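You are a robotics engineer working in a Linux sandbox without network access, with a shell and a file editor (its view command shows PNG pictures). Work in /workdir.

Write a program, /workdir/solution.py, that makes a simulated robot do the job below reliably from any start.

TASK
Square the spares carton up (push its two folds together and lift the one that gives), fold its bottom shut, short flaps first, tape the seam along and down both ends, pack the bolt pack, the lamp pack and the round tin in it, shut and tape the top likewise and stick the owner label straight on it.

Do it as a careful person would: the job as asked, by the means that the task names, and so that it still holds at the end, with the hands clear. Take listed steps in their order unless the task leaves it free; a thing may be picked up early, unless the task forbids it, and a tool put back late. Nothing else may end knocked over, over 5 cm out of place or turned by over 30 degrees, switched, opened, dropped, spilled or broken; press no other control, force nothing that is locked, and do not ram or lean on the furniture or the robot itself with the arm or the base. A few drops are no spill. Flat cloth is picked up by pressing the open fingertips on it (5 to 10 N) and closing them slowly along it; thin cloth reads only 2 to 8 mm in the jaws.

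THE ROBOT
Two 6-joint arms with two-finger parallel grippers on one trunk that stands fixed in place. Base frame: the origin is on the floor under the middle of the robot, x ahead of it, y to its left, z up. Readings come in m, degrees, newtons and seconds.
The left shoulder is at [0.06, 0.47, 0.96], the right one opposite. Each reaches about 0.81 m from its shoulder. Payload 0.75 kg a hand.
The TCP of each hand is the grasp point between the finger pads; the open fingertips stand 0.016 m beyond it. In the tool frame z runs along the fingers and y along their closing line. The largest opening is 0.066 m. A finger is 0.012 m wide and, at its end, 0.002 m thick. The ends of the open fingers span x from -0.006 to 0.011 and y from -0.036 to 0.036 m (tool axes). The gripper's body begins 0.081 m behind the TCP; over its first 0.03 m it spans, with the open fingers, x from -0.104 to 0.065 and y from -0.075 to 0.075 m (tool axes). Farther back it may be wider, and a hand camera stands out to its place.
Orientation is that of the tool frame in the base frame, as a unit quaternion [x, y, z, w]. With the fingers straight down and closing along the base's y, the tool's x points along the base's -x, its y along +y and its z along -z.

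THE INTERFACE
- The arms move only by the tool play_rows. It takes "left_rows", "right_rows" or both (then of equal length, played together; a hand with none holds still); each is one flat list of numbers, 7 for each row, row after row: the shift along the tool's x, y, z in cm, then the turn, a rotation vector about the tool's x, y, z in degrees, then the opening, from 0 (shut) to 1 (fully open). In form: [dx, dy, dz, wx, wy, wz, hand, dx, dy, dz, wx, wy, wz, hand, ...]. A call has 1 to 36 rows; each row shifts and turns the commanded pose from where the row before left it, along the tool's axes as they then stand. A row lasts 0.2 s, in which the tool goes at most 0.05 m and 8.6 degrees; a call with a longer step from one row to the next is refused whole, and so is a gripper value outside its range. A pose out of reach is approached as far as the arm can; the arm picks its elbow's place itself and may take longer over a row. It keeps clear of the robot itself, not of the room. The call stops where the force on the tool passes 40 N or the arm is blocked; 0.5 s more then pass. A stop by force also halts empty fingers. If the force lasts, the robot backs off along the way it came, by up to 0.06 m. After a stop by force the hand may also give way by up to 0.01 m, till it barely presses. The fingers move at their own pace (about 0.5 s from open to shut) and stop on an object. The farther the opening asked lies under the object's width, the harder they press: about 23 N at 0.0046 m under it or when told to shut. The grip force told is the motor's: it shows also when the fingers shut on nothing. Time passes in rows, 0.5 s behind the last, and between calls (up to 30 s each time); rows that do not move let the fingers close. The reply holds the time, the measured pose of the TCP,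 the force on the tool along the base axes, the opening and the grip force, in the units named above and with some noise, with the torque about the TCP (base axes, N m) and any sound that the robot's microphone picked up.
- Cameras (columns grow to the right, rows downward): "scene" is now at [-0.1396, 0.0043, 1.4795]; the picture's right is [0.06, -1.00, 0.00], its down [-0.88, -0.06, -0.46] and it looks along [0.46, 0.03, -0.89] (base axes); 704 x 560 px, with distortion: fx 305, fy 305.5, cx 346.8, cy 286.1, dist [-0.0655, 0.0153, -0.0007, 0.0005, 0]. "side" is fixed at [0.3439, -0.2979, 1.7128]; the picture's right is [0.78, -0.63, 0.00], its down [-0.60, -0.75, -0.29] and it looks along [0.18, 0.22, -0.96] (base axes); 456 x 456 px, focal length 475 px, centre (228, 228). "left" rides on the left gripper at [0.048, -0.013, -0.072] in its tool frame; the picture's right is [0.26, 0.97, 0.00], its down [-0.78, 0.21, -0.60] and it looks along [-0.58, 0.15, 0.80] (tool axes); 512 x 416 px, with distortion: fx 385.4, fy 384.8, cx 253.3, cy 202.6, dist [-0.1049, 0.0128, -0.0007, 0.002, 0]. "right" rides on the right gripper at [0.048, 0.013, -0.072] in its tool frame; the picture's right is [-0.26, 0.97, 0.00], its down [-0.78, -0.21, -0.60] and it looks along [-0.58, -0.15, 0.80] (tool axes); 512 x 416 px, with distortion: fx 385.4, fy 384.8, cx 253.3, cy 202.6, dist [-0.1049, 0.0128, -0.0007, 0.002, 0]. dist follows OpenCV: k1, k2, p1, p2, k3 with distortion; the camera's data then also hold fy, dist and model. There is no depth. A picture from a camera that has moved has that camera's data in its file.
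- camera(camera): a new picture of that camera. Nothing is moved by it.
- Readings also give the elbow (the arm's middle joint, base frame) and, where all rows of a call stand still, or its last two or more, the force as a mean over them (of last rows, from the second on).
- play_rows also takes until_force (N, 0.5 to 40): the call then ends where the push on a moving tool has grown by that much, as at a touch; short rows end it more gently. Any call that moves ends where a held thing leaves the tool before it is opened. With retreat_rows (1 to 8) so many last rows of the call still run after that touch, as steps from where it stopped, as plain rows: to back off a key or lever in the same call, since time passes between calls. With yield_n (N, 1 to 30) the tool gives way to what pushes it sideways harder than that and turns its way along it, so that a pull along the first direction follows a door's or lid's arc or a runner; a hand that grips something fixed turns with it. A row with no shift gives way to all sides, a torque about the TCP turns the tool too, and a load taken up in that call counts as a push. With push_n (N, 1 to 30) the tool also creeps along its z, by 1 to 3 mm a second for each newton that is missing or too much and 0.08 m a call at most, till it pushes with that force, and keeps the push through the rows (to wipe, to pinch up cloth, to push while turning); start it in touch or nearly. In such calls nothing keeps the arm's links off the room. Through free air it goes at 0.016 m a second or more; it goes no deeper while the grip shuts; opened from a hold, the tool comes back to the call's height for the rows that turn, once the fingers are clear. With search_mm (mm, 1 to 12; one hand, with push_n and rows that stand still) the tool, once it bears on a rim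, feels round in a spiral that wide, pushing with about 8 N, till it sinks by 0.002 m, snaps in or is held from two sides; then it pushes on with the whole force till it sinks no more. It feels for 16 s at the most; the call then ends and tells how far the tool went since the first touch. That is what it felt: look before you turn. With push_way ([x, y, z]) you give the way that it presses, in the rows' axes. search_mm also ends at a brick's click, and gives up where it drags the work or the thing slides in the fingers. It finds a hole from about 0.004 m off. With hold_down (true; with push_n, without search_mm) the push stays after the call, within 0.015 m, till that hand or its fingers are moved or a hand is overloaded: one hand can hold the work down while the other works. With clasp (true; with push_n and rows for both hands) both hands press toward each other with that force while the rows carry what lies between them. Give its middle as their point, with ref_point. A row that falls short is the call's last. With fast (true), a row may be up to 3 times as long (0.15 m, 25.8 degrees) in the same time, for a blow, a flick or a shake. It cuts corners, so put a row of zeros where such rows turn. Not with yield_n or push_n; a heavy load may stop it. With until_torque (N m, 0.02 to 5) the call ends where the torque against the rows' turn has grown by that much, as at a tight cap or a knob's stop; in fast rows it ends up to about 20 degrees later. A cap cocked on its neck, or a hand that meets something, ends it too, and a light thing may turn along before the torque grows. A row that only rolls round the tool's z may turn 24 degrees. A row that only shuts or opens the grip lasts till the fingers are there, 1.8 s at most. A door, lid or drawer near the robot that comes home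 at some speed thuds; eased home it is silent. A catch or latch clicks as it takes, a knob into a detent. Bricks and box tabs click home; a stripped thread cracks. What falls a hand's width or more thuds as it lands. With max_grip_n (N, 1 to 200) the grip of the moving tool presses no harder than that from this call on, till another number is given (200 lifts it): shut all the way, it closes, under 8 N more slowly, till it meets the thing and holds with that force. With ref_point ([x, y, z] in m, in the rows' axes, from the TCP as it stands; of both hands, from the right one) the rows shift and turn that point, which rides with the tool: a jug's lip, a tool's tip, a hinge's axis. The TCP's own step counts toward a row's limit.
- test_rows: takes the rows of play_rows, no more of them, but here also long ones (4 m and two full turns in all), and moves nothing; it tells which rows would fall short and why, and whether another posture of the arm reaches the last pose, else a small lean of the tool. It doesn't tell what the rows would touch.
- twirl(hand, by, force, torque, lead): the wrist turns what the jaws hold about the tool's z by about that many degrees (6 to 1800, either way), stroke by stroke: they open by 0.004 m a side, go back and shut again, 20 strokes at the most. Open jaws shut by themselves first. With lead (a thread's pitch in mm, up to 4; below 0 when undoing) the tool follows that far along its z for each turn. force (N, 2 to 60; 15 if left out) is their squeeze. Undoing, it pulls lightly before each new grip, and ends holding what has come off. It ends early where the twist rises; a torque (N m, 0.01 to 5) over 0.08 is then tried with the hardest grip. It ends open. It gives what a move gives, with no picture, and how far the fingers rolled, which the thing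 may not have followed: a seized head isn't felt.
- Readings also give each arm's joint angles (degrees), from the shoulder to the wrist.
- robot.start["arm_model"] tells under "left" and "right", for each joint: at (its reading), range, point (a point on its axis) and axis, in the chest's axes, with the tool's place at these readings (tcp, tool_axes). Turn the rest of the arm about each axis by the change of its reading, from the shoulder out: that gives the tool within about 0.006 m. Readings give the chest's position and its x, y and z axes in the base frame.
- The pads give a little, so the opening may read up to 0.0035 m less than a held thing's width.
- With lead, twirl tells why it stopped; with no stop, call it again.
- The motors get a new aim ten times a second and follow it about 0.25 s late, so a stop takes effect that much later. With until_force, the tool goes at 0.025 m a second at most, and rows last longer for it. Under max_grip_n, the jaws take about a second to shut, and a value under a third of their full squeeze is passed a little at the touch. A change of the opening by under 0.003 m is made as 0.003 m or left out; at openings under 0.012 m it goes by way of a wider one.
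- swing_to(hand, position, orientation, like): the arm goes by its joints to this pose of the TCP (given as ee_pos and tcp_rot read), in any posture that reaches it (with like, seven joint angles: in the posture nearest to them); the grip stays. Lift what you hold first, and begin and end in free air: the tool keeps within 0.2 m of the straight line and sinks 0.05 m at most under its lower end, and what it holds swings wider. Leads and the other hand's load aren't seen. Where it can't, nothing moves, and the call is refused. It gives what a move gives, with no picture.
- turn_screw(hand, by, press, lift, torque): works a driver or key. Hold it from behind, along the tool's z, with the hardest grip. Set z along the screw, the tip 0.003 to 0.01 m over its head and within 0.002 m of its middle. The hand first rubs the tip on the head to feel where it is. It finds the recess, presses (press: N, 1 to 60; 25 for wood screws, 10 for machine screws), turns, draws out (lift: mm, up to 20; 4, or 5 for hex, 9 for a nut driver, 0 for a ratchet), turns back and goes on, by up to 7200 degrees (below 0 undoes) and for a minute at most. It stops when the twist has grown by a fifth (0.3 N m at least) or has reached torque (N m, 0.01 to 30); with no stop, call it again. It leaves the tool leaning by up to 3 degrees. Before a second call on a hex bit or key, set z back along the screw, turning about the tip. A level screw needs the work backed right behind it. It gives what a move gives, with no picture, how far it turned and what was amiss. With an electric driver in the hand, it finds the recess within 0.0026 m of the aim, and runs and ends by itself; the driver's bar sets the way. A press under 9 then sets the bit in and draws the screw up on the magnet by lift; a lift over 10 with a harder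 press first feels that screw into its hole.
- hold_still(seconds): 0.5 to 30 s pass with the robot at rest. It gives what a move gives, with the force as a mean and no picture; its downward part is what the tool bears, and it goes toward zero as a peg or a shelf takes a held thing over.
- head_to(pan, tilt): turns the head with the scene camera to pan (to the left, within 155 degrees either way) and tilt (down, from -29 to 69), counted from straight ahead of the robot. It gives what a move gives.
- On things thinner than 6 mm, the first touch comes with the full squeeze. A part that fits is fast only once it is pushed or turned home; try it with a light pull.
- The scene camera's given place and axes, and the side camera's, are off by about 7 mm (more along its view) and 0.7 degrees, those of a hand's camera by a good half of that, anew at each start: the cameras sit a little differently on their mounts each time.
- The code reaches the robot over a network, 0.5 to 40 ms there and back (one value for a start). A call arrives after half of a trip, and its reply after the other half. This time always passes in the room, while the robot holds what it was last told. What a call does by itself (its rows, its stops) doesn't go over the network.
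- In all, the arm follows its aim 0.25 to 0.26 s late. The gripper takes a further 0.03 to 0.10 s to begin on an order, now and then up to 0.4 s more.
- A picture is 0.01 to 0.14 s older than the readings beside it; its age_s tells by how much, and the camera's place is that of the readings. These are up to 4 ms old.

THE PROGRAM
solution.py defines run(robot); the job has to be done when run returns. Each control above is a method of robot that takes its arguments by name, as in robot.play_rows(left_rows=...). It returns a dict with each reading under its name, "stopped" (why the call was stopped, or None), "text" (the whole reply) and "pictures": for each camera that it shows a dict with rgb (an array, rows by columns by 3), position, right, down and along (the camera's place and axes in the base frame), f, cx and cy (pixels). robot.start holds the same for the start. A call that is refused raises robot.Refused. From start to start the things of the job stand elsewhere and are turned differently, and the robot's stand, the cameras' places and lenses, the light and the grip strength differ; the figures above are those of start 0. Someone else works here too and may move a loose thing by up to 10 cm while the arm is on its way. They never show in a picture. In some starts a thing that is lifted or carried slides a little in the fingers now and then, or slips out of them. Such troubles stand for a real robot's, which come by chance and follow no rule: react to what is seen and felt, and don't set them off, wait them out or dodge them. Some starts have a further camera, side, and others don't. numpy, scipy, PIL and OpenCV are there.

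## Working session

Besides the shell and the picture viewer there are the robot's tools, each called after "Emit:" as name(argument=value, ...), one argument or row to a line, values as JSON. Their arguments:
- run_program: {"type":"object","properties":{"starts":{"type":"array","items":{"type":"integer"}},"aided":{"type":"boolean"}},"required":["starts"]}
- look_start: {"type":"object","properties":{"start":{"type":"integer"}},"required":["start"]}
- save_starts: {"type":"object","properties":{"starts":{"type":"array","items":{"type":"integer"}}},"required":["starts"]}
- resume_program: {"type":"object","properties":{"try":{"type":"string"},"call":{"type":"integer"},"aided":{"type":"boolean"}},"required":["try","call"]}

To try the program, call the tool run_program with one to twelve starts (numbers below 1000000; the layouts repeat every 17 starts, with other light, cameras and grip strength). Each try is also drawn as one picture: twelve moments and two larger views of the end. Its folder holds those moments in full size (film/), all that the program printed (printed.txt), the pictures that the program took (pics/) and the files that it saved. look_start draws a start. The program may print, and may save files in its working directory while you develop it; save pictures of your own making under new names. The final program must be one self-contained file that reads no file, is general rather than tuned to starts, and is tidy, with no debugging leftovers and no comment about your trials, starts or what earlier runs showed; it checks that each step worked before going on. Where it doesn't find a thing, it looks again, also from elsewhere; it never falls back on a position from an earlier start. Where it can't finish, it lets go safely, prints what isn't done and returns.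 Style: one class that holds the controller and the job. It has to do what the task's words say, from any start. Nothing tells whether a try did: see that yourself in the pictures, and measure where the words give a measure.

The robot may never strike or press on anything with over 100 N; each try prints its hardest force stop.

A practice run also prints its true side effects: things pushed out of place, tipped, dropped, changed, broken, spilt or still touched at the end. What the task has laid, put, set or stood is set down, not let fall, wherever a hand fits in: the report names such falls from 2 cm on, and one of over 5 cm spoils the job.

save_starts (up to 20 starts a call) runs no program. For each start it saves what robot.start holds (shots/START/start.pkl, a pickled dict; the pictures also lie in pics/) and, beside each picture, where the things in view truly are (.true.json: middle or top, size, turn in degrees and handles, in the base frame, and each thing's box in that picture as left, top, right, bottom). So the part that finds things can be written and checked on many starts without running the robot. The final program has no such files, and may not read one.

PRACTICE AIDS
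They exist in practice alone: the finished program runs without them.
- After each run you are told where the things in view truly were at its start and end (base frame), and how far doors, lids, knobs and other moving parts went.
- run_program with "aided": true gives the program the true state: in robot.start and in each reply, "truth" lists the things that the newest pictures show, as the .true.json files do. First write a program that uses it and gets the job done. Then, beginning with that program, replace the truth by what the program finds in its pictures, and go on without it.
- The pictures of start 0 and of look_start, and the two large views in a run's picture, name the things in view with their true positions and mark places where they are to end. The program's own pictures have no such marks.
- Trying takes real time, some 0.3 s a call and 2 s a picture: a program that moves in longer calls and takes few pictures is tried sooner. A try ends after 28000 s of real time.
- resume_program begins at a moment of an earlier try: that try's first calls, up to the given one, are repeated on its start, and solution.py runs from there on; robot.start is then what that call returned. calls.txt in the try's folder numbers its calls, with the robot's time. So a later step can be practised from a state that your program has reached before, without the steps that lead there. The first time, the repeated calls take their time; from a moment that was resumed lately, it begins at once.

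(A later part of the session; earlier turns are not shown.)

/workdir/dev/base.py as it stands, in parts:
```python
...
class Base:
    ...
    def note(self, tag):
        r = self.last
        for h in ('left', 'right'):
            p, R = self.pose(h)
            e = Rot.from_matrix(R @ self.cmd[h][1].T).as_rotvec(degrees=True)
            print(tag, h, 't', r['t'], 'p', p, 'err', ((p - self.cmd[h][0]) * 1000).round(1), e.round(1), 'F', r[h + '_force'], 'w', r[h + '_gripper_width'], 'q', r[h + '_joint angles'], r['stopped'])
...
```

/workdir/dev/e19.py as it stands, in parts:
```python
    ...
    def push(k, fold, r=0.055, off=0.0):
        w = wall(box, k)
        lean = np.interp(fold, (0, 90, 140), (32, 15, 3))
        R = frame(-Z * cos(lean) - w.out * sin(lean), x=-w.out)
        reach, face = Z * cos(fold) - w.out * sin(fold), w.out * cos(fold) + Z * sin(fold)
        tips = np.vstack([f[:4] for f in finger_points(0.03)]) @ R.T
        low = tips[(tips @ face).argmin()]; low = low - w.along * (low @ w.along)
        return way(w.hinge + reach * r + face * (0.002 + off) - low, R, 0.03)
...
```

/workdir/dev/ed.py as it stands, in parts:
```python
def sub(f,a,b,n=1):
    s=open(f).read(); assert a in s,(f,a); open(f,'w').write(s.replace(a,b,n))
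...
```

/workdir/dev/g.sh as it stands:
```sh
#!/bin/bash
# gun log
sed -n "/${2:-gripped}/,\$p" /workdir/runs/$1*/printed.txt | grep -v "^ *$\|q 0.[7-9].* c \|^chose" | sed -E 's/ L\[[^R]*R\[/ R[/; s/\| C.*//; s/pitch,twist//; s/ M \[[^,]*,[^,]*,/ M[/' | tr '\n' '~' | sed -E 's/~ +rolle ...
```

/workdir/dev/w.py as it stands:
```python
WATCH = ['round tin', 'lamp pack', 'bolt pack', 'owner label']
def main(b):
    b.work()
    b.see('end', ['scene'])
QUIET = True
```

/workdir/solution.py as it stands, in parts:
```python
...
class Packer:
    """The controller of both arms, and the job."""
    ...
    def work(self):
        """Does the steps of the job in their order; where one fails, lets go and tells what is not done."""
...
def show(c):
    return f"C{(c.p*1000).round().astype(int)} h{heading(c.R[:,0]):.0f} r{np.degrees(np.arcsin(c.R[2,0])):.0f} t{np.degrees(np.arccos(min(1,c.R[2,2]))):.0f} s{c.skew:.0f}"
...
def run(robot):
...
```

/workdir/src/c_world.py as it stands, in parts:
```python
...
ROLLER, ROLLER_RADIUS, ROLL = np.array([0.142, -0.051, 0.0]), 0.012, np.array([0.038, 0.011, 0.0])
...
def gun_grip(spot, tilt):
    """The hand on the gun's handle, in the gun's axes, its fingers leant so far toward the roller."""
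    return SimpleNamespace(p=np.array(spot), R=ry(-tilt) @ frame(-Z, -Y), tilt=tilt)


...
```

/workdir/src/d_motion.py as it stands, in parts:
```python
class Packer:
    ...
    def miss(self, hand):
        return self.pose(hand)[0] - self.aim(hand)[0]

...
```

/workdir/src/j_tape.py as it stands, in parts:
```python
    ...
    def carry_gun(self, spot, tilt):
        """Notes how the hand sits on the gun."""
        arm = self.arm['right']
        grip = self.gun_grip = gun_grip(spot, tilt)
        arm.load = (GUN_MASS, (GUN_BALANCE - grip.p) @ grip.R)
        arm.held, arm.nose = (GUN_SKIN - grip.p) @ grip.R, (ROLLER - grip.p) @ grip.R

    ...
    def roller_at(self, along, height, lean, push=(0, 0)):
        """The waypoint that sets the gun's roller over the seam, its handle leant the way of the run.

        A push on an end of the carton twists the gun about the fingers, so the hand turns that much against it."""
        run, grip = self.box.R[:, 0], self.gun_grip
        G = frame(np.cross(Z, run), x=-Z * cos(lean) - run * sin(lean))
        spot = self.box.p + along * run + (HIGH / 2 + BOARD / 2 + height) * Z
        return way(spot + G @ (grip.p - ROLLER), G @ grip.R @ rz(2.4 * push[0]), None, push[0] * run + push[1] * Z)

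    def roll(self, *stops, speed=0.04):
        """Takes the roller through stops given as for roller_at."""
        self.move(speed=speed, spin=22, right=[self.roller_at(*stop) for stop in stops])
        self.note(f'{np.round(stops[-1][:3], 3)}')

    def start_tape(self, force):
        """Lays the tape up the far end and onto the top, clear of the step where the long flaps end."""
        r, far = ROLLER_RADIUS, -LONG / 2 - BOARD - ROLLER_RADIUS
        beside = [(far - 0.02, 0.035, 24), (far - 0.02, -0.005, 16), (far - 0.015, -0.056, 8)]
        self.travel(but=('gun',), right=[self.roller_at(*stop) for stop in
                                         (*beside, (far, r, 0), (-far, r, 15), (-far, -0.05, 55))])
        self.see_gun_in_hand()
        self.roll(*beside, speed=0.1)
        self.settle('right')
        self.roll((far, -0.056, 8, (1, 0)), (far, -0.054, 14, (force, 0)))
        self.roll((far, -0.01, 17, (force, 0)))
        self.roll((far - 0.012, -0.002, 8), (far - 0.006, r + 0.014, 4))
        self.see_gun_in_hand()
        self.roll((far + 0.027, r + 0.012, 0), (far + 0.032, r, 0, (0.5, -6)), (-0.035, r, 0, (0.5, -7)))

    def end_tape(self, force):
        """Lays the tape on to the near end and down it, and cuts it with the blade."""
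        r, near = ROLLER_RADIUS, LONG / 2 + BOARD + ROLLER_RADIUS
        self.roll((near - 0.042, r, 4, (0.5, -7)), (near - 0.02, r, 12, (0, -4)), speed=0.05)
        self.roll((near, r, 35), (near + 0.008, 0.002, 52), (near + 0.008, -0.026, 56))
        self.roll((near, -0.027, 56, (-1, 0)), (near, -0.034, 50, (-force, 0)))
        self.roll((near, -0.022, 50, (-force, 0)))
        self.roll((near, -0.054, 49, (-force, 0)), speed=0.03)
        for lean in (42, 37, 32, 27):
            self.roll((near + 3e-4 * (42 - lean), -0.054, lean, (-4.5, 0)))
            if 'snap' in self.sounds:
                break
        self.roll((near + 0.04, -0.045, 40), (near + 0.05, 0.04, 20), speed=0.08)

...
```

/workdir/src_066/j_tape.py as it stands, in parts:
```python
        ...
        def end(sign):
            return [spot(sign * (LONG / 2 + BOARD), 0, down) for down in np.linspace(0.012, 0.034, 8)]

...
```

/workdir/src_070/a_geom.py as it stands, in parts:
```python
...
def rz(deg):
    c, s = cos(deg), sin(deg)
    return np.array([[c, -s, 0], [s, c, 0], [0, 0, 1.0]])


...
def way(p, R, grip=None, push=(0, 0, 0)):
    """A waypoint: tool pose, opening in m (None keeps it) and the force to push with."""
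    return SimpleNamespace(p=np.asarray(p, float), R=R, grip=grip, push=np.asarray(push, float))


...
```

```bash
cd /workdir && for r in 080_start46 080_start37 080_start57 080_start43; do echo $r; dev/g.sh $r | grep -E "^#[0-9]+ \[(-0.035|0.116|0.144|0.136 -0.034)|gun in hand" | cut -c1-170 | head -18; done
```

```text
080_start46
 gun in hand [-56. -16.8 3.3 35.6] q 0.71
 gun in hand [-61.4 -16.9 1.8 35.5] q 0.72
#241 [-0.035 0.012 0. ] R[486 -85 1119]e[0 0 -5]F[9 4 6]w22 ro [-33 3 11] grip [-58 -12 1] [-0.6 0.4 0] lean -1 M[ -0.17] w 0.0218 20.7
#243 [0.116 0.012 12. ] R[309 -7 1123]e[-1 -1 -4]F[4 5 0]w22 ro [117 4 11] grip [-58 -13 1] [0.1 -0.2 0] lean 12 M[ -0.14] w 0.0218 20.7
#244 [0.144 -0.026 56. ] R[155 62 1025]e[0 0 0]F[0 2 0]w22 ro [146 4 -26] grip [-55 -14 1] [-0.2 -0.1 0] lean 56 M[ -0.47] w 0.0218 20.7
#245 [0.136 -0.034 50. ] R[179 52 1031]e[1 -2 0]F[-7 13 -5]w26 ro [136 20 -35] grip [-57 -14 0] [-4.9 -14.9 4] lean 49 M[ -1.21] w 0.0257 23.6
 gun in hand [-52.1 -16.8 2.7 43.6] q 0.70
 gun in hand [-47. -17. -1.9 47.2] q 0.64
#430 [-0.035 0.012 0. ] R[489 -84 1040]e[2 -3 14]F[7 2 11]w22 ro [-39 -1 11] grip [-63 -13 -2] [-1.7 -0.1 1] lean 0 M[ -0.23] w 0.0218 22.7
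#432 [0.116 0.012 12. ] R[317 -4 1042]e[3 -2 14]F[5 5 8]w22 ro [106 1 11] grip [-61 -12 -1] [-2.5 -0.0 0] lean 12 M[ 0.14] w 0.0218 22.8
#433 [0.144 -0.026 56. ] R[165 70 951]e[-3 6 19]F[1 -5 7]w24 ro [115 8 11] grip [-57 -13 -3] [-4.8 10.0 -1] lean 66 M[ 1.16] w 0.0238 23.6
#434 [0.136 -0.034 50. ] R[212 48 945]e[23 -7 7]F[-1 11 -4]w24 ro [57 18 16] grip [-57 -13 -3] [-3.9 10.4 -3] lean 69 M[ 0.27] w 0.0235 24.2
 gun in hand [-53. -16.8 2.3 42.3] q 0.69
 gun in hand [-46.1 -17. -1.6 45.9] q 0.60
#479 [-0.035 0.012 0. ] R[490 -82 1042]e[4 -2 17]F[7 2 12]w22 ro [-37 -2 11] grip [-64 -12 -2] [-2.2 -0.9 2] lean -1 M[ -0.23] w 0.0218 22.4
#481 [0.116 0.012 12. ] R[317 -3 1045]e[3 -1 17]F[5 5 7]w22 ro [105 -2 11] grip [-64 -13 -2] [-2.1 0.4 0] lean 13 M[ 0.19] w 0.0218 21.9
#482 [0.144 -0.026 56. ] R[166 69 951]e[-2 6 20]F[1 -6 6]w24 ro [110 12 13] grip [-60 -13 -2] [-5.9 10.6 0] lean 66 M[ 1.2] w 0.0238 23.9
#483 [0.136 -0.034 50. ] R[214 47 945]e[25 -7 7]F[0 10 -4]w23 ro [52 20 16] grip [-60 -13 -3] [-4.4 9.3 -2] lean 69 M[ 0.27] w 0.0233 24.0
080_start37
 gun in hand [-48.3 -17.1 -0.7 34.4] q 0.73
 gun in hand [-59.3 -17.1 -2.2 34.1] q 0.78
#134 [-0.035 0.012 0. ] R[481 -80 1117]e[1 -2 -5]F[9 4 5]w22 ro [-30 3 11] grip [-57 -20 -5] [-0.7 -0.5 1] lean -2 M[ -0.22] w 0.0218 20.5
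#136 [0.116 0.012 12. ] R[302 -3 1119]e[1 1 -6]F[4 6 -1]w22 ro [119 8 12] grip [-55 -21 -3] [-0.8 -0.6 1] lean 11 M[ -0.13] w 0.0218 20.7
#137 [0.144 -0.026 56. ] R[148 60 1025]e[2 2 2]F[-2 2 -1]w22 ro [146 3 -20] grip [-56 -22 -3] [-0.4 -0.2 1] lean 55 M[ -0.35] w 0.0218 19.9
#138 [0.136 -0.034 50. ] R[173 52 1030]e[5 2 0]F[-5 11 -7]w25 ro [137 16 -32] grip [-58 -22 -3] [-4.4 -14.9 5] lean 48 M[ -0.9] w 0.0254 20.8
 gun in hand [-45.4 -17.2 -2.1 44.6] q 0.75
 gun in hand [-41.3 -17.3 -7.5 47.4] q 0.66
#323 [-0.035 0.012 0. ] R[491 -81 1030]e[3 -4 10]F[8 3 9]w22 ro [-39 0 11] grip [-52 -19 -9] [-1.4 -0.2 2] lean -1 M[ -0.33] w 0.0218 20.1
#325 [0.116 0.012 12. ] R[318 3 1031]e[0 -1 8]F[4 5 5]w22 ro [113 0 11] grip [-51 -19 -8] [-1.2 -1.2 1] lean 11 M[ -0.01] w 0.0218 20.6
#326 [0.144 -0.026 56. ] R[176 71 926]e[0 -1 -3]F[2 -10 -2]w22 ro [136 7 -33] grip [-51 -22 -7] [-2.1 -0.9 2] lean 55 M[ -0.42] w 0.0218 20.9
#327 [0.136 -0.034 50. ] R[191 61 936]e[-5 -1 2]F[-7 13 -8]w25 ro [135 17 -40] grip [-53 -22 -7] [-4.9 -14.6 4] lean 48 M[ -1.16] w 0.0254 20.8
080_start57
 gun in hand [-54.8 -16.9 -0.7 35.8] q 0.72
 gun in hand [-58.9 -17. -1. 35.8] q 0.73
#125 [-0.035 0.012 0. ] R[483 -82 1119]e[0 -1 -3]F[8 4 7]w22 ro [-32 3 11] grip [-58 -20 0] [-0.4 0.7 0] lean -1 M[ -0.13] w 0.0217 21.2
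#127 [0.116 0.012 12. ] R[306 0 1123]e[-1 -1 -1]F[3 6 2]w22 ro [118 2 11] grip [-59 -21 1] [-0.7 0.2 0] lean 12 M[ -0.11] w 0.0217 21.4
#128 [0.144 -0.026 56. ] R[155 71 1023]e[-1 0 0]F[1 1 -1]w22 ro [146 4 -27] grip [-62 -19 3] [-1.3 -0.1 1] lean 56 M[ -0.45] w 0.0217 21.1
#129 [0.136 -0.034 50. ] R[178 59 1029]e[1 -2 -1]F[-5 9 -6]w26 ro [136 20 -36] grip [-64 -20 3] [-5.4 -13.9 5] lean 49 M[ -1.08] w 0.0255 21.9
 gun in hand [-51. -17. -2.1 43.9] q 0.67
 gun in hand [-59.9 -17. -5.8 46.8] q 0.57
#311 [-0.035 0.012 0. ] R[486 -76 1042]e[0 -1 4]F[8 4 7]w22 ro [-32 1 11] grip [-65 -21 -5] [-0.7 -0.2 1] lean -1 M[ -0.2] w 0.0217 21.3
#313 [0.116 0.012 12. ] R[313 5 1046]e[2 0 5]F[5 8 3]w22 ro [113 3 11] grip [-67 -21 -4] [-1.1 0.2 0] lean 12 M[ 0.0] w 0.0217 21.6
#314 [0.144 -0.026 56. ] R[158 78 940]e[0 2 1]F[1 -9 -2]w22 ro [142 3 -32] grip [-70 -19 -1] [-1.4 -0.4 1] lean 55 M[ -0.49] w 0.0217 21.6
#315 [0.136 -0.034 50. ] R[177 67 948]e[-3 1 2]F[-7 13 -7]w25 ro [135 12 -38] grip [-70 -21 -2] [-3.4 -13.0 2] lean 49 M[ -1.09] w 0.0251 21.9
080_start43
 gun in hand [-55.7 -17. -3.1 33.9] q 0.79
 gun in hand [-66.7 -17.1 -4.4 34.9] q 0.69
#132 [-0.035 0.012 0. ] R[479 -78 1124]e[0 -1 -6]F[9 4 4]w22 ro [-32 3 12] grip [-62 -15 -3] [-0.6 1.0 0] lean 0 M[ -0.15] w 0.0217 32.1
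#134 [0.116 0.012 12. ] R[299 -2 1126]e[0 -1 -6]F[5 6 1]w22 ro [118 6 11] grip [-62 -15 -3] [-0.8 0.6 0] lean 12 M[ -0.14] w 0.0217 32.6
#135 [0.144 -0.026 56. ] R[141 66 1030]e[0 0 3]F[0 1 0]w22 ro [146 1 -27] grip [-67 -16 -2] [0.1 -1.2 0] lean 55 M[ -0.46] w 0.0217 32.1
#136 [0.136 -0.034 50. ] R[162 58 1037]e[-2 1 2]F[-7 13 -6]w25 ro [135 8 -33] grip [-69 -17 -2] [-2.5 -11.9 2] lean 50 M[ -1.18] w 0.0246 33.0
 gun in hand [-51.1 -17.2 -9.2 43.1] q 0.65
 gun in hand [-55.3 -17.1 -8.5 50. ] q 0.62
#334 [-0.035 0.012 0. ] R[486 -78 1035]e[2 -2 1]F[8 5 6]w22 ro [-39 3 11] grip [-57 -14 -8] [-1.3 2.2 -1] lean 1 M[ -0.16] w 0.0217 32.2
#336 [0.116 0.012 12. ] R[311 5 1037]e[1 -1 1]F[4 5 2]w22 ro [113 4 11] grip [-57 -15 -7] [-1.1 0.5 0] lean 12 M[ -0.16] w 0.0217 31.8
#337 [0.144 -0.026 56. ] R[162 76 937]e[1 1 0]F[3 -10 -2]w22 ro [141 3 -27] grip [-56 -16 -5] [-1.3 1.2 1] lean 56 M[ -0.4] w 0.0217 32.6
#338 [0.136 -0.034 50. ] R[175 69 943]e[-7 3 0]F[-9 14 -6]w23 ro [136 -6 -32] grip [-57 -17 -5] [1.2 -9.0 -3] lean 51 M[ -1.23] w 0.0231 33.0
 gun in hand [-56.1 -16.9 -1.9 36.9] q 0.69
 gun in hand [-66.5 -16.8 -2. 39.2] q 0.67
#379 [-0.035 0.012 0. ] R[484 -87 1043]e[1 -3 -2]F[9 4 4]w22 ro [-36 7 11] grip [-65 -15 -2] [-1.1 1.0 0] lean 0 M[ -0.14] w 0.0217 32.3
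#381 [0.116 0.012 12. ] R[310 -5 1045]e[3 -3 -2]F[5 6 0]w22 ro [111 4 11] grip [-65 -15 0] [-0.8 0.5 0] lean 12 M[ -0.03] w 0.0217 32.8
#382 [0.144 -0.026 56. ] R[152 69 943]e[1 -2 0]F[2 -9 -2]w22 ro [142 6 -25] grip [-64 -16 1] [-1.2 0.7 1] lean 56 M[ -0.45] w 0.0217 32.4
#383 [0.136 -0.034 50. ] R[169 61 951]e[-4 0 0]F[-8 12 -9]w24 ro [133 13 -28] grip [-65 -16 1] [-3.9 -10.8 1] lean 52 M[ -1.45] w 0.0242 33.3
```

```bash
cd /workdir && cat src/c_world.py && cat dev/truth.py && sed -n 80,140p dev/dev.py
```

```text
# ------------------------------------------------------ the things of the job

# The carton: inner length and width, height of the long and short walls, flap length and board thickness.
LONG, SHORT, HIGH, LOW, FLAP, BOARD = 0.24, 0.17, 0.101, 0.093, 0.086, 0.0035
# The heading of the seam, toward the robot and its left, at which both arms reach all flaps and the tape's whole run.
SEAM = 155.0


def body(p, R, size):
    return SimpleNamespace(p=np.array(p, float), R=R, size=np.array(size, float))


def carton(p, R, skew=90.0, flaps=((0, 0, 0, 0), (0, 0, 0, 0))):
    """The carton's state: middle, axes (length, width, tube), corner angle, and its upper and lower flaps' folds."""
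    return SimpleNamespace(p=np.array(p, float), R=R, skew=float(skew), flaps=np.array(flaps, float))


def lying(fold, yaw, skew):
    """The carton on its front wall, by the middle of its left fold on the table."""
    R = rz(yaw) @ np.column_stack([Y, Z, X])
    return carton(fold + R @ [-(LONG + SHORT * cos(skew)) / 2, BOARD + SHORT * sin(skew) / 2, 0], R, skew)


def wall(box, k):
    """Wall k (0 and 2 are the short ones): its middle, outward and lengthwise directions, length and height."""
    across = np.array([-cos(box.skew), sin(box.skew), 0])
    sign = 1 if k < 2 else -1
    if k % 2:
        middle, out, length, height = across * SHORT / 2, Y, LONG, HIGH
    else:
        middle, out, length, height = X * LONG / 2, np.cross(across, Z), SHORT, LOW
    middle = box.p + sign * box.R @ (middle + out * BOARD / 2)
    return SimpleNamespace(p=middle, hinge=middle + box.R[:, 2] * height / 2, out=sign * box.R @ out,
                           along=sign * box.R @ np.cross(Z, out), length=length, height=height)


def flap(box, k, fold):
    """Wall k with the directions of its upper flap at this fold: from the crease to the edge, and off its outside."""
    w, tube = wall(box, k), box.R[:, 2]
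    w.reach, w.face = tube * cos(fold) - w.out * sin(fold), w.out * cos(fold) + tube * sin(fold)
    return w


def panels(box):
    """The four walls, the four upper flaps and the four lower flaps as thin bodies."""
    walls, tube = [wall(box, k) for k in range(4)], box.R[:, 2]
    parts = [body(w.p, frame(w.out, y=tube), (w.length, w.height, BOARD)) for w in walls]
    for up, folds in zip((tube, -tube), box.flaps):
        for w, fold in zip(walls, folds):
            reach = up * cos(fold) - w.out * sin(fold)
            parts.append(body(w.p + up * w.height / 2 + reach * FLAP / 2,
                              frame(w.out * cos(fold) + up * sin(fold), y=reach), (w.length - 0.006, FLAP, BOARD)))
    return parts


def skin(corners, step=0.014):
    """Points all over a six-sided body whose corners are ordered as block() orders them."""
    c = np.reshape(corners, (2, 2, 2, 3))
    shares = [np.linspace(0, 1, 2 + int(np.linalg.norm(np.diff(c, axis=k), axis=-1).max() / step)) for k in range(3)]
    points = np.einsum('ia,jb,kc,abcd->ijkd', *(np.column_stack([1 - t, t]) for t in shares), c)
    outer = np.ones(points.shape[:3], bool)
    outer[1:-1, 1:-1, 1:-1] = False
    return points[outer]


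def corners_of(thing):
    return thing.p + block(*np.outer(thing.size, (-0.5, 0.5))) @ thing.R.T


FINGER_SKIN = np.vstack([skin(finger_points(0)[0][k:k + 8], 0.008) for k in (0, 4, 8)])
PALM_SKIN = np.vstack([skin(corners) for corners in HAND_BLOCKS])
FURNITURE = (body((0.7, 0, TABLE - 0.1), np.eye(3), (1.1, 2, 0.2)), body((-0.1, 0, 0.73), np.eye(3), (0.56, 1.3, 0.2)))


def finger_skin(opening):
    finger = FINGER_SKIN + [0, opening / 2, 0]
    return np.vstack([finger, finger * [1, -1, 1]])


def hand_skin(opening):
    return np.vstack([finger_skin(opening), PALM_SKIN])


def gap(points, bodies):
    """The least distance of the points from the bodies; below zero inside one."""
    least, middle = 0.1, points.mean(0)
    radius = np.linalg.norm(points - middle, axis=1).max()
    for thing in bodies:
        if np.linalg.norm(np.maximum(np.abs((middle - thing.p) @ thing.R) - thing.size / 2, 0)) < radius + least:
            d = np.abs((points - thing.p) @ thing.R) - thing.size / 2
            least = min(least, (np.linalg.norm(np.maximum(d, 0), axis=1) + np.minimum(d.max(1), 0)).min())
    return least



# The tape gun, in its own axes as it lies on its side: x from the handle to the roller, z up.
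GUN_GRIP, GUN_BALANCE, GUN_MASS = np.array([-0.047, -0.017, 0.001]), np.array([0.025, -0.003, 0.0]), 0.36
ROLLER, ROLLER_RADIUS, ROLL = np.array([0.142, -0.051, 0.0]), 0.012, np.array([0.038, 0.011, 0.0])
GUN_SKIN = np.vstack([skin(block((-0.153, -0.022), (-0.027, -0.007), (-0.015, 0.015))),
                      skin(block((0.09, 0.154), (-0.063, -0.02), (-0.028, 0.026))),
                      [ROLL + rz(a) @ [0.052, 0, z] for a in range(0, 360, 15) for z in (-0.028, 0, 0.028)]])


def gun_grip(spot, tilt):
    """The hand on the gun's handle, in the gun's axes, its fingers leant so far toward the roller."""
    return SimpleNamespace(p=np.array(spot), R=ry(-tilt) @ frame(-Z, -Y), tilt=tilt)


# What is packed, from the right end on: size, and where along the carton it is lowered and where it is set down.
GOODS = {'round tin': ((0.055, 0.055, 0.031), -0.075, -0.089), 'lamp pack': ((0.1, 0.046, 0.04), -0.024, -0.037),
         'bolt pack': ((0.085, 0.05, 0.035), 0.029, 0.019)}

def true_box(T):
    names = ('left', 'back', 'right', 'front')
    flaps = [[T.get(f'{n} {e} flap', {}).get('now', 0) for n in names] for e in ('top', 'bottom')]
    def pairs(skew):
        P = panels(carton(np.zeros(3), np.eye(3), skew, flaps)); A = []; B = []
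        for k, n in enumerate(names):
            t = T.get('' if n == 'front' else n + ' wall')
            if t: A.append(P[k].p); B.append(t['centre'])
            for j, e in enumerate(('top', 'bottom')):
                t, f = T.get(f'{n} {e} flap'), P[4 + 4 * j + k]
                if t: A += [f.p, f.p - f.R[:, 1] * FLAP / 2]; B += [t['centre'], t['pivot']]
        return np.array(A), np.array(B)
    sk = [180 - t['now'] if n == 'back wall' else t['now'] for n, t in T.items() if n.endswith(' wall')]
    best = None
    for skew in sk[:1] or range(2, 179):
        A, B = pairs(skew)
        if len(A) < 4: return None
        u, _, vt = np.linalg.svd((B - B.mean(0)).T @ (A - A.mean(0)))
        R = u @ np.diag([1, 1, np.linalg.det(u @ vt)]) @ vt; p = B.mean(0) - R @ A.mean(0)
        e = np.abs(A @ R.T + p - B).max()
        if best is None or e < best[0]: best = (e, carton(p, R, skew, flaps))
    c = best[1]; c.err = best[0]
    if c.R[2, 2] < -0.7:
        c.R = c.R @ rx(180); c.skew = 180 - c.skew; c.flaps = c.flaps[::-1][:, [0, 3, 2, 1]]
    if c.R[2, 2] > 0.7 and c.R[:, 0] @ (Y - 0.8 * X) < 0:
        c.R = c.R @ rz(180); c.flaps = c.flaps[:, [2, 3, 0, 1]]
    return c
def show(c):
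    return f"C{(c.p*1000).round().astype(int)} h{heading(c.R[:,0]):.0f} r{np.degrees(np.arcsin(c.R[2,0])):.0f} t{np.degrees(np.arccos(min(1,c.R[2,2]))):.0f} s{c.skew:.0f}"
def true_things(T):
    out = {}
    for n, k in (('bolt pack', 'bolt pack'), ('lamp pack', 'lamp pack'), ('round tin', 'round tin'), ('label feeder', 'feeder'), ('owner label', 'label'), ('red tape gun', 'gun')):
        if n in T: out[k] = body(T[n]['centre'], rz(T[n]['yaw']), T[n]['size'])
    return out
def seed(b, s):
    import glob, json
    T = {}
    for f in glob.glob(f'/workdir/shots/{s}/pics/*.true.json'):
        for t in json.load(open(f))['things']: T[t['name'].replace('spares carton', '').strip()] = t
    T.update(b.T())
    b.box, b.things = true_box(T), true_things(T)
    b.things['leaflet'] = body((b.box.p[0] + 0.32, 0, 0.85), np.eye(3), (0.12, 0.44, 0.27))
    if QUIET: print('\n' * 3000)
RESUME = ()
WATCH = ()
LAST = {}
QUIET = False
def peek(b, hand, eye, target, tag='v'):
    best = None
    for a in range(0, 360, 20):
        w = looking(hand, np.array(eye, float), target, rz(a) @ X + 0.01 * Z)
        q = b.solve(hand, w.p, w.R)
        if margin(q) > 3:
            low = min(p[:, 2].min() for p in b.arm_parts(hand, q, JAW))
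            s = min(low, 0.80) - 0.0001 * np.abs(q - b.arm[hand].q).sum()
            if low > 0.785 and (best is None or s > best[0]): best = (s, q)
    if best is None: print('no view', eye); return
    b.swing(**{hand: (best[1], None)}); b.see(tag, [hand], hands=[hand])
def _note(self, tag, cams=()): print(tag) if cams is None else self.see(tag, cams)
Dev.note = _note
FAKE = False
def sync(b, tag='sync'):
    T = b.see(tag, ['scene', 'side'] if 'side' in b.robot.start['pictures'] or SIDECAM else ['scene'], [])
    if not FAKE and true_box(T):
        b.box = true_box(T)
        if b.box.R[2, 2] > 0.99: b.box.R = rz(heading(b.box.R[:, 0]))
SIDECAM = True
def _follow(self, hand, ways):
    r = Packer.follow(self, hand, ways)
    if r is None and VERBOSE:
        print('  no:', ' | '.join(f"{np.linalg.norm(w.p - HAND * w.R[:, 2] - SHOULDER[hand]):.3f}" + ('' if self.solve(hand, w.p, w.R) is None else str(self.solve(hand, w.p, w.R)[[1, 3, 4, 5]].round().astype(int).tolist())) for w in ways[:3] + ways[-2:]))
    return r
Dev.follow = _follow
VERBOSE = False
def true_grip(b):
    t = b.T().get('red tape gun')
    if not t: return b.gun_grip
    p, R = b.pose('right')
    c, h = (np.array(t['centre']) - p) @ R, (np.array(t['handles'][0]) - p) @ R
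    x = unit((c - h) * [1, 0, 1]); G = np.column_stack([x, -Y, np.cross(x, -Y)])
    return way(-c @ G, G.T)
def gun(b, tag, cams=()):
    b.see(tag, cams)
    t = b.T().get('red tape gun')
    if not t: return
    p, R = b.pose('right'); G = R @ b.gun_grip.R.T
    c, h = np.array(t['centre']), np.array(t['handles'][0])
    u, v = G @ unit([0.0943, 0.017, 0]), unit(c - h)
    from scipy.optimize import least_squares
    ab = least_squares(lambda a: turned(a[0] * R[:, 2]) @ turned(a[1] * R[:, 1]) @ u - v, [0, 0]).x
    G2 = turned(ab[0] * R[:, 2]) @ turned(ab[1] * R[:, 1]) @ G
    box = true_box(b.T()) or b.box
    r = (c + G2 @ ROLLER - box.p) @ box.R - (HIGH / 2 + BOARD / 2) * Z
    print('    roller', (r * 1000).round().astype(int).tolist(), 'grip', ((p - c) @ G2 * 1000).round().astype(int).tolist(), 'pitch,twist', [round(-float(ab[1]), 1), round(-float(ab[0]), 1), round(np.degrees(np.arcsin(G2[:, 2] @ b.box.R[:, 0])))],
          'lean', round(np.degrees(np.arctan2(-G2[:, 0] @ b.box.R[:, 0], -G2[2, 0]))), 'M', (np.array(b.reply['right_moment']) @ G).round(2).tolist(), 'w', b.width('right'), b.reply.get('right_grasp_force'))
def _note(self, tag, cams=()):
    if cams is None: print(tag)
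    elif self.arm['right'].load[0] > .1 and self.gun_grip or tag == 'laid': gun(self, tag, cams)
    else: self.see(tag, cams)
Dev.note = _note
def _gih(self):
    gun(self, 'in hand', ['right']); self.carry_gun(true_grip(self))
if not hasattr(Packer, 'see_gun_in_hand'): Dev.see_gun_in_hand = _gih
```

```bash
cd /workdir && for r in 080_start37 080_start57 080_start43; do echo $r; dev/g.sh $r | grep -E -B1 "^#[0-9]+ \[(0.13[0-9] -0.0|0.14 -0.0)" | grep -v "^--" | grep -v "0.144" | sed -e 's/R\[[^]]*\]//' -e 's/grip \[[^]]*\]//' -e 's/ w 0.*//' | cut -c1-150 | head -22; done; cat dev/ends.py
```

```text
080_start37
 #138 heard: rip
#138 [0.136 -0.034 50. ] e[5 2 0]F[-5 11 -7]w25 ro [137 16 -32]  [-4.4 -14.9 5] lean 48 M[ -0.9]
#139 [0.136 -0.022 50. ] e[7 2 0]F[-4 2 -10]w25 ro [136 15 -20]  [-4.3 -15.1 5] lean 48 M[ -1.06]
#140 [0.136 -0.054 49. ] e[7 2 2]F[-6 3 0]w25 ro [135 17 -50]  [-4.8 -14.4 5] lean 48 M[ -0.98]
 #141 heard: snap
#141 [0.136 -0.054 42. ] e[6 0 1]F[-4 10 -7]w25 ro [136 19 -50]  [-4.9 -14.5 5] lean 40 M[ -0.67]
 #327 heard: rip
#327 [0.136 -0.034 50. ] e[-5 -1 2]F[-7 13 -8]w25 ro [135 17 -40]  [-4.9 -14.6 4] lean 48 M[ -1.16]
#328 [0.136 -0.022 50. ] e[-3 -1 -3]F[-6 2 -10]w26 ro [137 18 -36]  [-5.4 -16.4 6] lean 46 M[ -1.35]
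#329 [0.136 -0.054 49. ] e[-3 -2 -3]F[-7 5 -1]w26 ro [135 23 -67]  [-6.0 -16.0 6] lean 46 M[ -1.19]
 #330 heard: snap
#330 [0.136 -0.054 42. ] e[-3 0 3]F[-6 12 -5]w26 ro [139 18 -62]  [-6.1 -15.7 6] lean 39 M[ -0.62]
080_start57
 #129 heard: rip
#129 [0.136 -0.034 50. ] e[1 -2 -1]F[-5 9 -6]w26 ro [136 20 -36]  [-5.4 -13.9 5] lean 49 M[ -1.08]
#130 [0.136 -0.022 50. ] e[3 -1 -1]F[-5 2 -10]w26 ro [137 17 -26]  [-5.4 -14.6 5] lean 48 M[ -1.09]
#131 [0.136 -0.054 49. ] e[1 -2 0]F[-5 2 2]w26 ro [136 20 -56]  [-5.6 -14.4 5] lean 48 M[ -1.01]
 #132 heard: snap
#132 [0.136 -0.054 42. ] e[2 -3 0]F[-5 11 -5]w26 ro [138 20 -57]  [-5.8 -14.1 5] lean 40 M[ -0.7]
 #315 heard: rip
#315 [0.136 -0.034 50. ] e[-3 1 2]F[-7 13 -7]w25 ro [135 12 -38]  [-3.4 -13.0 2] lean 49 M[ -1.09]
#316 [0.136 -0.022 50. ] e[-1 1 0]F[-6 6 -10]w25 ro [137 15 -30]  [-4.5 -14.1 4] lean 48 M[ -1.26]
#317 [0.136 -0.054 49. ] e[-2 1 -2]F[-6 2 0]w25 ro [134 17 -61]  [-4.4 -13.4 4] lean 48 M[ -1.19]
 #318 heard: snap
#318 [0.136 -0.054 42. ] e[0 1 1]F[-5 12 -7]w25 ro [137 15 -61]  [-4.4 -13.6 4] lean 40 M[ -0.92]
080_start43
 #136 heard: rip
#136 [0.136 -0.034 50. ] e[-2 1 2]F[-7 13 -6]w25 ro [135 8 -33]  [-2.5 -11.9 2] lean 50 M[ -1.18]
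#137 [0.136 -0.022 50. ] e[0 0 1]F[-5 2 -11]w25 ro [137 10 -24]  [-2.6 -12.9 2] lean 49 M[ -1.3]
#138 [0.136 -0.054 49. ] e[-2 -1 2]F[-7 4 0]w25 ro [137 11 -53]  [-2.6 -13.0 2] lean 49 M[ -1.17]
 #139 heard: snap
#139 [0.136 -0.054 42. ] e[0 -1 2]F[-6 11 -7]w25 ro [137 10 -55]  [-2.5 -12.6 2] lean 41 M[ -0.93]
 #338 heard: rip
#338 [0.136 -0.034 50. ] e[-7 3 0]F[-9 14 -6]w23 ro [136 -6 -32]  [1.2 -9.0 -3] lean 51 M[ -1.23]
#339 [0.136 -0.022 50. ] e[-6 3 -2]F[-7 2 -11]w23 ro [136 -4 -23]  [0.9 -9.4 -3] lean 51 M[ -1.49]
 #340 heard: rip
#340 [0.136 -0.054 49. ] e[-8 2 -1]F[-7 4 0]w23 ro [137 -2 -54]  [0.7 -9.9 -2] lean 50 M[ -1.32]
 #341 heard: snap rip snap
#341 [0.136 -0.054 42. ] e[-5 2 0]F[-7 13 -8]w23 ro [137 -2 -55]  [0.3 -10.3 -1] lean 42 M[ -1.13]
 #383 heard: rip
#383 [0.136 -0.034 50. ] e[-4 0 0]F[-8 12 -9]w24 ro [133 13 -28]  [-3.9 -10.8 1] lean 52 M[ -1.45]
#384 [0.136 -0.022 50. ] e[-3 -1 -2]F[-7 2 -10]w24 ro [135 13 -22]  [-3.5 -12.1 2] lean 51 M[ -1.63]
#385 [0.136 -0.054 49. ] e[-4 0 -1]F[-8 5 -1]w24 ro [136 15 -52]  [-3.9 -12.8 2] lean 50 M[ -1.29]
 #386 heard: snap
#386 [0.136 -0.054 42. ] e[-2 -1 -1]F[-6 12 -8]w24 ro [136 15 -54]  [-4.0 -12.2 3] lean 42 M[ -0.77]
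exec(open('/workdir/dev/lib2.py').read())
def flat(v,c,part):
    e=LONG/2+BOARD; top=(HIGH+BOARD)/2; ys=np.arange(-.07,.07,.001)
    if part=='top': P=[[x,y,top] for x in np.arange(-e,e,.002) for y in ys]
    else: P=[[e if part=='near' else -e,y,top-d] for d in np.arange(0,.1,.001) for y in ys]
    im=np.clip(sample(v.rgb,project(v,c.p+np.array(P)@c.R.T)).reshape(-1,len(ys),3)*1.5,0,255).astype(np.uint8).copy()
    im[::10,70]=(0,255,0); 
    if part!='top': im[::20,:8]=(0,255,0)
    return im
ims=[]
for d in sorted(glob.glob(f'/workdir/runs/{sys.argv[1]}*')):
    r=os.path.basename(d); V=views(r)
    for a,v in zip(V,V[1:]):
        c=true_box(a.truth)
        if v.camera=='right' and a.camera=='scene' and c is not None and c.flaps[0,1]>85 and c.flaps[0,3]>85 and v.n-a.n<=4 and np.linalg.norm(v.p-(c.p+c.R@[-.21,.12,.15]))<.07:
            im=np.vstack([flat(v,c,'far')[::-1],flat(a,c,'top'),flat(a,c,'near')]).copy()
            cv2.putText(im,f'{r[9:]}#{v.n}',(2,12),0,.45,(255,255,0),1); ims.append(im)
tile(ims,min(9,len(ims)))
```

```bash
cd /workdir && for r in 080_start37 080_start57 080_start43 080_start46 078_start34; do echo $r; dev/g.sh $r | grep -E -B1 "^#[0-9]+ \[(-0.13[0-9] -0.0|-0.151)" | grep -v "^--" | grep -v "in hand" | sed -e 's/R\[[^]]*\]//'  -e 's/ M.* w / w/' -e 's/F\[[^]]*\]w[0-9]*//' | cut -c1-130 | head -14; done
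```

```text
080_start37
#128 [-0.151 -0.056 8. ] e[-1 0 -2] ro [-151 -2 -63] grip [-53 -19 -4] [-0.3 -0.1 0] lean 8 w0.0218 20.6
#130 [-0.136 -0.054 14. ] e[2 0 -1] ro [-135 9 -60] grip [-55 -18 -4] [-3.3 12.7 1] lean 13 w0.025 20.9
 #131 heard: rip
#131 [-0.136 -0.01 17. ] e[1 -1 -1] ro [-135 9 -17] grip [-55 -19 -4] [-3.0 13.1 1] lean 16 w0.025 21.0
#315 [-0.151 -0.056 8. ] e[1 -1 2] ro [-153 7 -58] grip [-50 -18 -7] [-2.2 -1.1 1] lean 8 w0.0218 20.7
 #319 heard: rip
#319 [-0.136 -0.054 14. ] e[1 -1 0] ro [-138 5 -61] grip [-52 -17 -9] [-0.6 12.5 0] lean 14 w0.0244 21.0
 #320 heard: snap rip
#320 [-0.136 -0.01 17. ] e[-1 -1 -2] ro [-136 6 -17] grip [-51 -18 -9] [-0.7 12.0 1] lean 17 w0.0244 21.6
080_start57
#120 [-0.151 -0.056 8. ] e[0 -1 1] ro [-151 -1 -53] grip [-53 -21 0] [-0.4 -0.1 0] lean 8 w0.0217 21.6
 #121 heard: rip
#121 [-0.136 -0.054 14. ] e[0 1 -1] ro [-135 9 -54] grip [-55 -20 0] [-3.1 13.9 0] lean 15 w0.0251 22.4
 #122 heard: rip
#122 [-0.136 -0.01 17. ] e[0 0 -2] ro [-135 9 -11] grip [-56 -20 0] [-3.1 14.3 0] lean 17 w0.0251 21.9
#305 [-0.151 -0.056 8. ] e[3 -3 3] ro [-157 6 -62] grip [-60 -21 -2] [-1.4 0.2 0] lean 9 w0.0217 21.6
 #307 heard: rip
#307 [-0.136 -0.054 14. ] e[0 0 1] ro [-136 3 -65] grip [-64 -20 -4] [-0.7 12.6 0] lean 14 w0.0243 22.2
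 #308 heard: snap rip
#308 [-0.136 -0.01 17. ] e[0 0 0] ro [-138 6 -21] grip [-64 -19 -4] [-1.4 13.7 0] lean 17 w0.0243 21.6
080_start43
#125 [-0.151 -0.056 8. ] e[1 0 1] ro [-152 -2 -57] grip [-57 -15 -3] [-0.4 0.3 0] lean 9 w0.0217 31.8
#128 [-0.136 -0.054 14. ] e[1 -2 1] ro [-135 5 -57] grip [-59 -14 -4] [-1.9 12.4 1] lean 14 w0.0243 33.2
 #129 heard: rip
#129 [-0.136 -0.01 17. ] e[2 -4 -1] ro [-137 9 -15] grip [-59 -14 -3] [-2.4 13.1 1] lean 17 w0.0243 33.2
#328 [-0.151 -0.056 8. ] e[1 -2 -1] ro [-153 -7 -61] grip [-54 -15 -8] [1.4 0.1 0] lean 8 w0.0217 32.3
 #330 heard: rip
#330 [-0.136 -0.054 14. ] e[6 -7 0] ro [-137 -15 -60] grip [-55 -13 -9] [4.3 9.7 2] lean 12 w0.0229 33.3
#331 [-0.136 -0.01 17. ] e[7 -6 0] ro [-135 -16 -16] grip [-55 -13 -9] [4.1 9.2 2] lean 15 w0.0229 32.7
#373 [-0.151 -0.056 8. ] e[0 0 1] ro [-153 -5 -60] grip [-61 -15 -1] [0.4 0.1 0] lean 8 w0.0217 32.3
 #375 heard: rip
#375 [-0.136 -0.054 14. ] e[2 -4 0] ro [-137 6 -61] grip [-62 -14 -1] [-1.5 13.1 1] lean 13 w0.0243 33.0
 #376 heard: snap rip
#376 [-0.136 -0.01 17. ] e[2 -3 -2] ro [-138 5 -18] grip [-62 -14 -1] [-1.5 13.4 1] lean 16 w0.0244 32.8
080_start46
#233 [-0.151 -0.056 8. ] e[1 -2 1] ro [-155 -2 -52] grip [-52 -13 3] [0.2 0.6 0] lean 9 w0.0218 23.3
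 #237 heard: rip
#237 [-0.136 -0.054 14. ] e[-2 -1 0] ro [-136 12 -53] grip [-54 -12 2] [-3.2 14.9 0] lean 14 w0.0252 24.4
 #238 heard: rip
#238 [-0.136 -0.01 17. ] e[-1 -1 -3] ro [-134 12 -12] grip [-54 -12 3] [-3.4 14.7 1] lean 17 w0.0254 23.6
#422 [-0.151 -0.056 8. ] e[2 -3 1] ro [-160 13 -61] grip [-57 -13 0] [-2.4 0.9 0] lean 9 w0.0218 22.3
 #426 heard: rip
#426 [-0.136 -0.054 14. ] e[-2 1 -1] ro [-138 11 -63] grip [-59 -12 -1] [-2.4 13.5 0] lean 15 w0.0245 23.8
 #427 heard: snap rip
#427 [-0.136 -0.01 17. ] e[-2 1 -2] ro [-137 11 -19] grip [-59 -12 -1] [-2.5 13.4 0] lean 17 w0.0245 24.0
#472 [-0.151 -0.056 8. ] e[2 -3 1] ro [-159 12 -61] grip [-58 -12 1] [-2.6 1.2 0] lean 9 w0.0218 22.7
 #475 heard: rip
#475 [-0.136 -0.054 14. ] e[-3 3 1] ro [-136 14 -62] grip [-61 -12 0] [-4.2 14.9 0] lean 15 w0.0254 24.4
 #476 heard: snap rip
078_start34
#151 [-0.151 -0.056 8. ] e[4 -2 3] ro [-155 -3 -53] grip [-54 -16 2] [-0.2 -0.5] lean 8 w0.0218 30.2
#155 [-0.136 -0.054 14. ] e[4 -5 -3] ro [-136 5 -60] grip [-56 -16 2] [-0.0 10.0] lean 12 w0.0245 31.1
 #156 heard: rip
#156 [-0.136 -0.01 17. ] e[3 -3 -2] ro [-137 5 -15] grip [-56 -15 2] [-0.2 10.9] lean 16 w0.0245 31.1
#328 [-0.151 -0.056 8. ] e[3 -3 2] ro [-158 -2 -59] grip [-56 -15 0] [-0.1 0.4] lean 9 w0.0218 30.6
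 #332 heard: rip
#332 [-0.136 -0.054 14. ] e[3 -4 2] ro [-137 0 -58] grip [-58 -15 0] [0.5 9.9] lean 13 w0.0245 31.1
 #333 heard: snap rip
#333 [-0.136 -0.01 17. ] e[3 -3 1] ro [-136 -2 -15] grip [-58 -16 0] [0.8 9.7] lean 15 w0.0245 31.1
```

```bash
cd /workdir && cat > /tmp/e.py <<'EOF'
exec(open('dev/ed.py').read())
f='src/j_tape.py'
sub(f,"""        return way(spot + G @ (grip.p - ROLLER), G @ grip.R @ rz(2.4 * push[0]), None, push[0] * run + push[1] * Z)""",
"""        against = rz(np.interp(push[0], (-10, 0, 10), (-27, 0, 24)))
        return way(spot + G @ (grip.p - ROLLER), G @ grip.R @ against, None, push[0] * run + push[1] * Z)""")
sub(f,"""        self.roll((far + 0.027, r + 0.012, 0), (far + 0.032, r, 0, (0.5, -6)), (-0.035, r, 0, (0.5, -7)))
""","""        self.roll((far + 0.027, r + 0.012, 0), (far + 0.032, r, 0, (0.5, -6)), (-0.035, r, 0, (0.5, -7)))
        longer = np.clip(self.miss('right')[2] + 0.0015, -0.01, 0.022)
        self.carry_gun(self.gun_grip.p - longer * X, self.gun_grip.tilt)
""")
sub(f,'''"""Lays the tape up the far end and onto the top, clear of the step where the long flaps end."""''',
'''"""Lays the tape up the far end and onto the top, clear of the step where the long flaps end.

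        With the roller on the top, the hand's height tells how far the gun stands out of it."""''')
sub(f,"(near + 0.008, 0.002, 52), (near + 0.008, -0.026, 56))","(near + 0.01, 0.002, 52), (near + 0.01, -0.026, 56))")
sub(f,"self.roll((near, -0.054, 49, (-force, 0)), speed=0.03)","self.roll((near, -0.064, 49, (-force, 0)), speed=0.03)")
sub(f,"(42 - lean), -0.054, lean","(42 - lean), -0.064, lean")
sub(f,"(near + 0.04, -0.045, 40)","(near + 0.04, -0.052, 40)")
sub(f,"(-far, -0.05, 55))","(-far, -0.06, 52))")
EOF
python3 /tmp/e.py && cat dev/all.sh && cat dev/x.py dev/r.py; cat dev/dog.py; grep -n "self.note" src/*.py | wc -l; grep -n "self.note" src/*.py | grep -v "^[^:]*:[0-9]*: *self.note(.*)$"
```

```text
#!/bin/bash
cd /workdir; ./mk dev/wf.py; rm -f /tmp/f[0-9]*.txt
for s in "$@"; do echo $s; done | timeout 1500 xargs -P 2 -I{} sh -c 'OMP_NUM_THREADS=1 python3 dev/fake.py q {} > /tmp/f{}.txt 2>&1'
for s in "$@"; do echo "$s: $(grep -E "Stopped|^[A-Za-z]*Error|least|robot time" /tmp/f$s.txt | sed 's/.*Stopped/Stopped/' | tr '\n' ' ' | cut -c1-420)"; done
def main(b):
    b.edge = .321
    print(show(b.box))
    stage = carton([0.418, -0.05, b.box.p[2]], rz(SEAM))
    ways, holds = b.leading({'left': (3, 0.082, (-45, -30, -15), (1, -1)), 'right': (1, 0.075, (0,), (-1,))}, [stage])
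    print(holds)
    for k in (2, 3, 4):
        b.move(speed=0.08, **{h: w[k] for h, w in ways.items()})
        b.see(f'w{k}', ['scene'])
    b.box = carton(stage.p, stage.R, 90, b.box.flaps)
    b.let_go('left')
    b.see('left off', ['scene'])
    b.locate_carton(b.look('scene'))
QUIET = True
RESUME = ('078_start43', 391)
import faulthandler as _fh, sys as _sys, signal as _sig
_LIMIT = 3600
_fh.dump_traceback_later(_LIMIT + 60, exit=True, file=_sys.__stderr__)
def _late(*a):
    raise TimeoutError('watchdog')
_sig.signal(_sig.SIGALRM, _late); _sig.alarm(_LIMIT)
45
```

```bash
cd /workdir && cat > mkfinal <<'EOF'
#!/bin/bash
cd /workdir; cat src/[a-y]*.py | grep -v '^ *self\.note(' > final.py
printf '\n\ndef run(robot):\n    Packer(robot).work()\n' >> final.py
python3 -m py_compile final.py && cp final.py solution.py; python3 -m pyflakes final.py 2>/dev/null; wc -l final.py; grep -n "note\|traceback\|show(" final.py
EOF
chmod +x mkfinal; ./mkfinal; head -30 final.py; timeout 1200 dev/all.sh 3 7 12 16
```

```text
1994 final.py
1117:        """Looks for a thing in a view and notes its place. Tells whether it was there."""
1132:        """Looks for the carton in a view and notes its place, and its corner angle if some are given to try."""
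"""Erects, tapes, packs, closes and labels the spares carton with two arms."""
import itertools
import re
from types import SimpleNamespace

import cv2
import numpy as np
from scipy.optimize import least_squares
from scipy.spatial.transform import Rotation

O, I = np.zeros(3), np.eye(3)
X, Y, Z = I
HANDS = ('left', 'right')
TABLE = 0.72

# The arms: geometry, joint limits, servo stiffness (N m / rad) and lag (degrees).
SIDE = {'left': -1.0, 'right': 1.0}
SHOULDER = {'left': np.array([0.06, 0.47, 0.96]), 'right': np.array([0.06, -0.47, 0.96])}
UPPER, FORE, HAND, CRANK = 0.3058, 0.3, 0.1997, 11.23
LIMITS = np.array([[-172, 172], [-101, 69], [14, 175], [-172, 172], [-102, 123], [-172, 172]], float)
STIFFNESS = np.array([65.0, 150.0, 150.0, 80.0, 100.0, 15.0])
FRICTION = np.array([0.24, 0.10, 0.19, 0.15, 0.12, 0.33])
LOAD_FRICTION = np.array([0.0, 0.095, 0.085, 0.0, 0.0, 0.0])
DROOP = np.array([0.0, 0.16, 0.14, 0.7, 0.4, 0.0])
TIP, JAW = 0.016, 0.066
CAUTIOUS = {'until_force': 22}
PARKED = np.array([0.0, -25.0, 115.0, 0.0, 88.0, 0.0])
STRETCHED = np.array([0.0, 0.0, 103.0, 70.0, 15.0, -70.0])
SURVEY = np.array([[58, -17, 136, -75, 41, -60], [45, -20, 120, -40, 55, -79], [54, 44, 60, -59, 108, -73],
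                   [23, 39, 50, 26, 109, -18], [6, 30, 75, 62, 96, 26], [29, 25, 58, 7, 98, 108],
3: robot time 580 cpu 34 least [(116, -0.008), (117, -0.042), (118, -0.036), (119, 0.008), (120, 0.003), (121, -0.001), (122, -0.009), (123, -0.013), (124, -0.017), (125, -0.021), (126, -0.016), (270, -0.014), (271, -0.053), (272, -0.047), (273, 0.003), (274, 0.002), (275, -0.011), (276, -0.019), (277, -0.024), (278, -0.029), (279, -0.034), (280, -0.026), (281, 0.005), (311, 0.0)] 209L.bolt2 212L.labe-2 299L.labe-10 
7: robot time 589 cpu 156 least [(121, -0.008), (122, -0.042), (123, -0.036), (124, 0.008), (125, 0.003), (126, -0.001), (127, -0.009), (128, -0.013), (129, -0.017), (130, -0.021), (131, -0.016), (275, -0.014), (276, -0.053), (277, -0.047), (278, 0.003), (279, 0.002), (280, -0.011), (281, -0.019), (282, -0.024), (283, -0.029), (284, -0.034), (285, -0.026), (286, 0.005), (316, 0.0)] 43l.feed-2 43l.labe-3 44l.feed0 44l.la
12: robot time 595 cpu 29 least [(122, -0.008), (123, -0.042), (124, -0.036), (125, 0.008), (126, 0.003), (127, -0.001), (128, -0.009), (129, -0.013), (130, -0.017), (131, -0.021), (132, -0.016), (277, -0.014), (278, -0.053), (279, -0.047), (280, 0.003), (281, 0.002), (282, -0.011), (283, -0.019), (284, -0.024), (285, -0.029), (286, -0.034), (287, -0.026), (288, 0.005), (318, 0.0)] 43l.tab2 157r.lamp0 177L.roun2 216L.bol
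16: robot time 588 cpu 38 least [(116, -0.008), (117, -0.042), (118, -0.036), (119, 0.008), (120, 0.003), (121, -0.001), (122, -0.009), (123, -0.013), (124, -0.017), (125, -0.021), (126, -0.016), (271, -0.014), (272, -0.053), (273, -0.047), (274, 0.003), (275, 0.002), (276, -0.011), (277, -0.019), (278, -0.024), (279, -0.029), (280, -0.034), (281, -0.026), (282, 0.005), (312, 0.0)] 171L.roun2 300L.labe-10 
```

```bash
cd /workdir && ./mk dev/w.py
```

```text
(no output)
```

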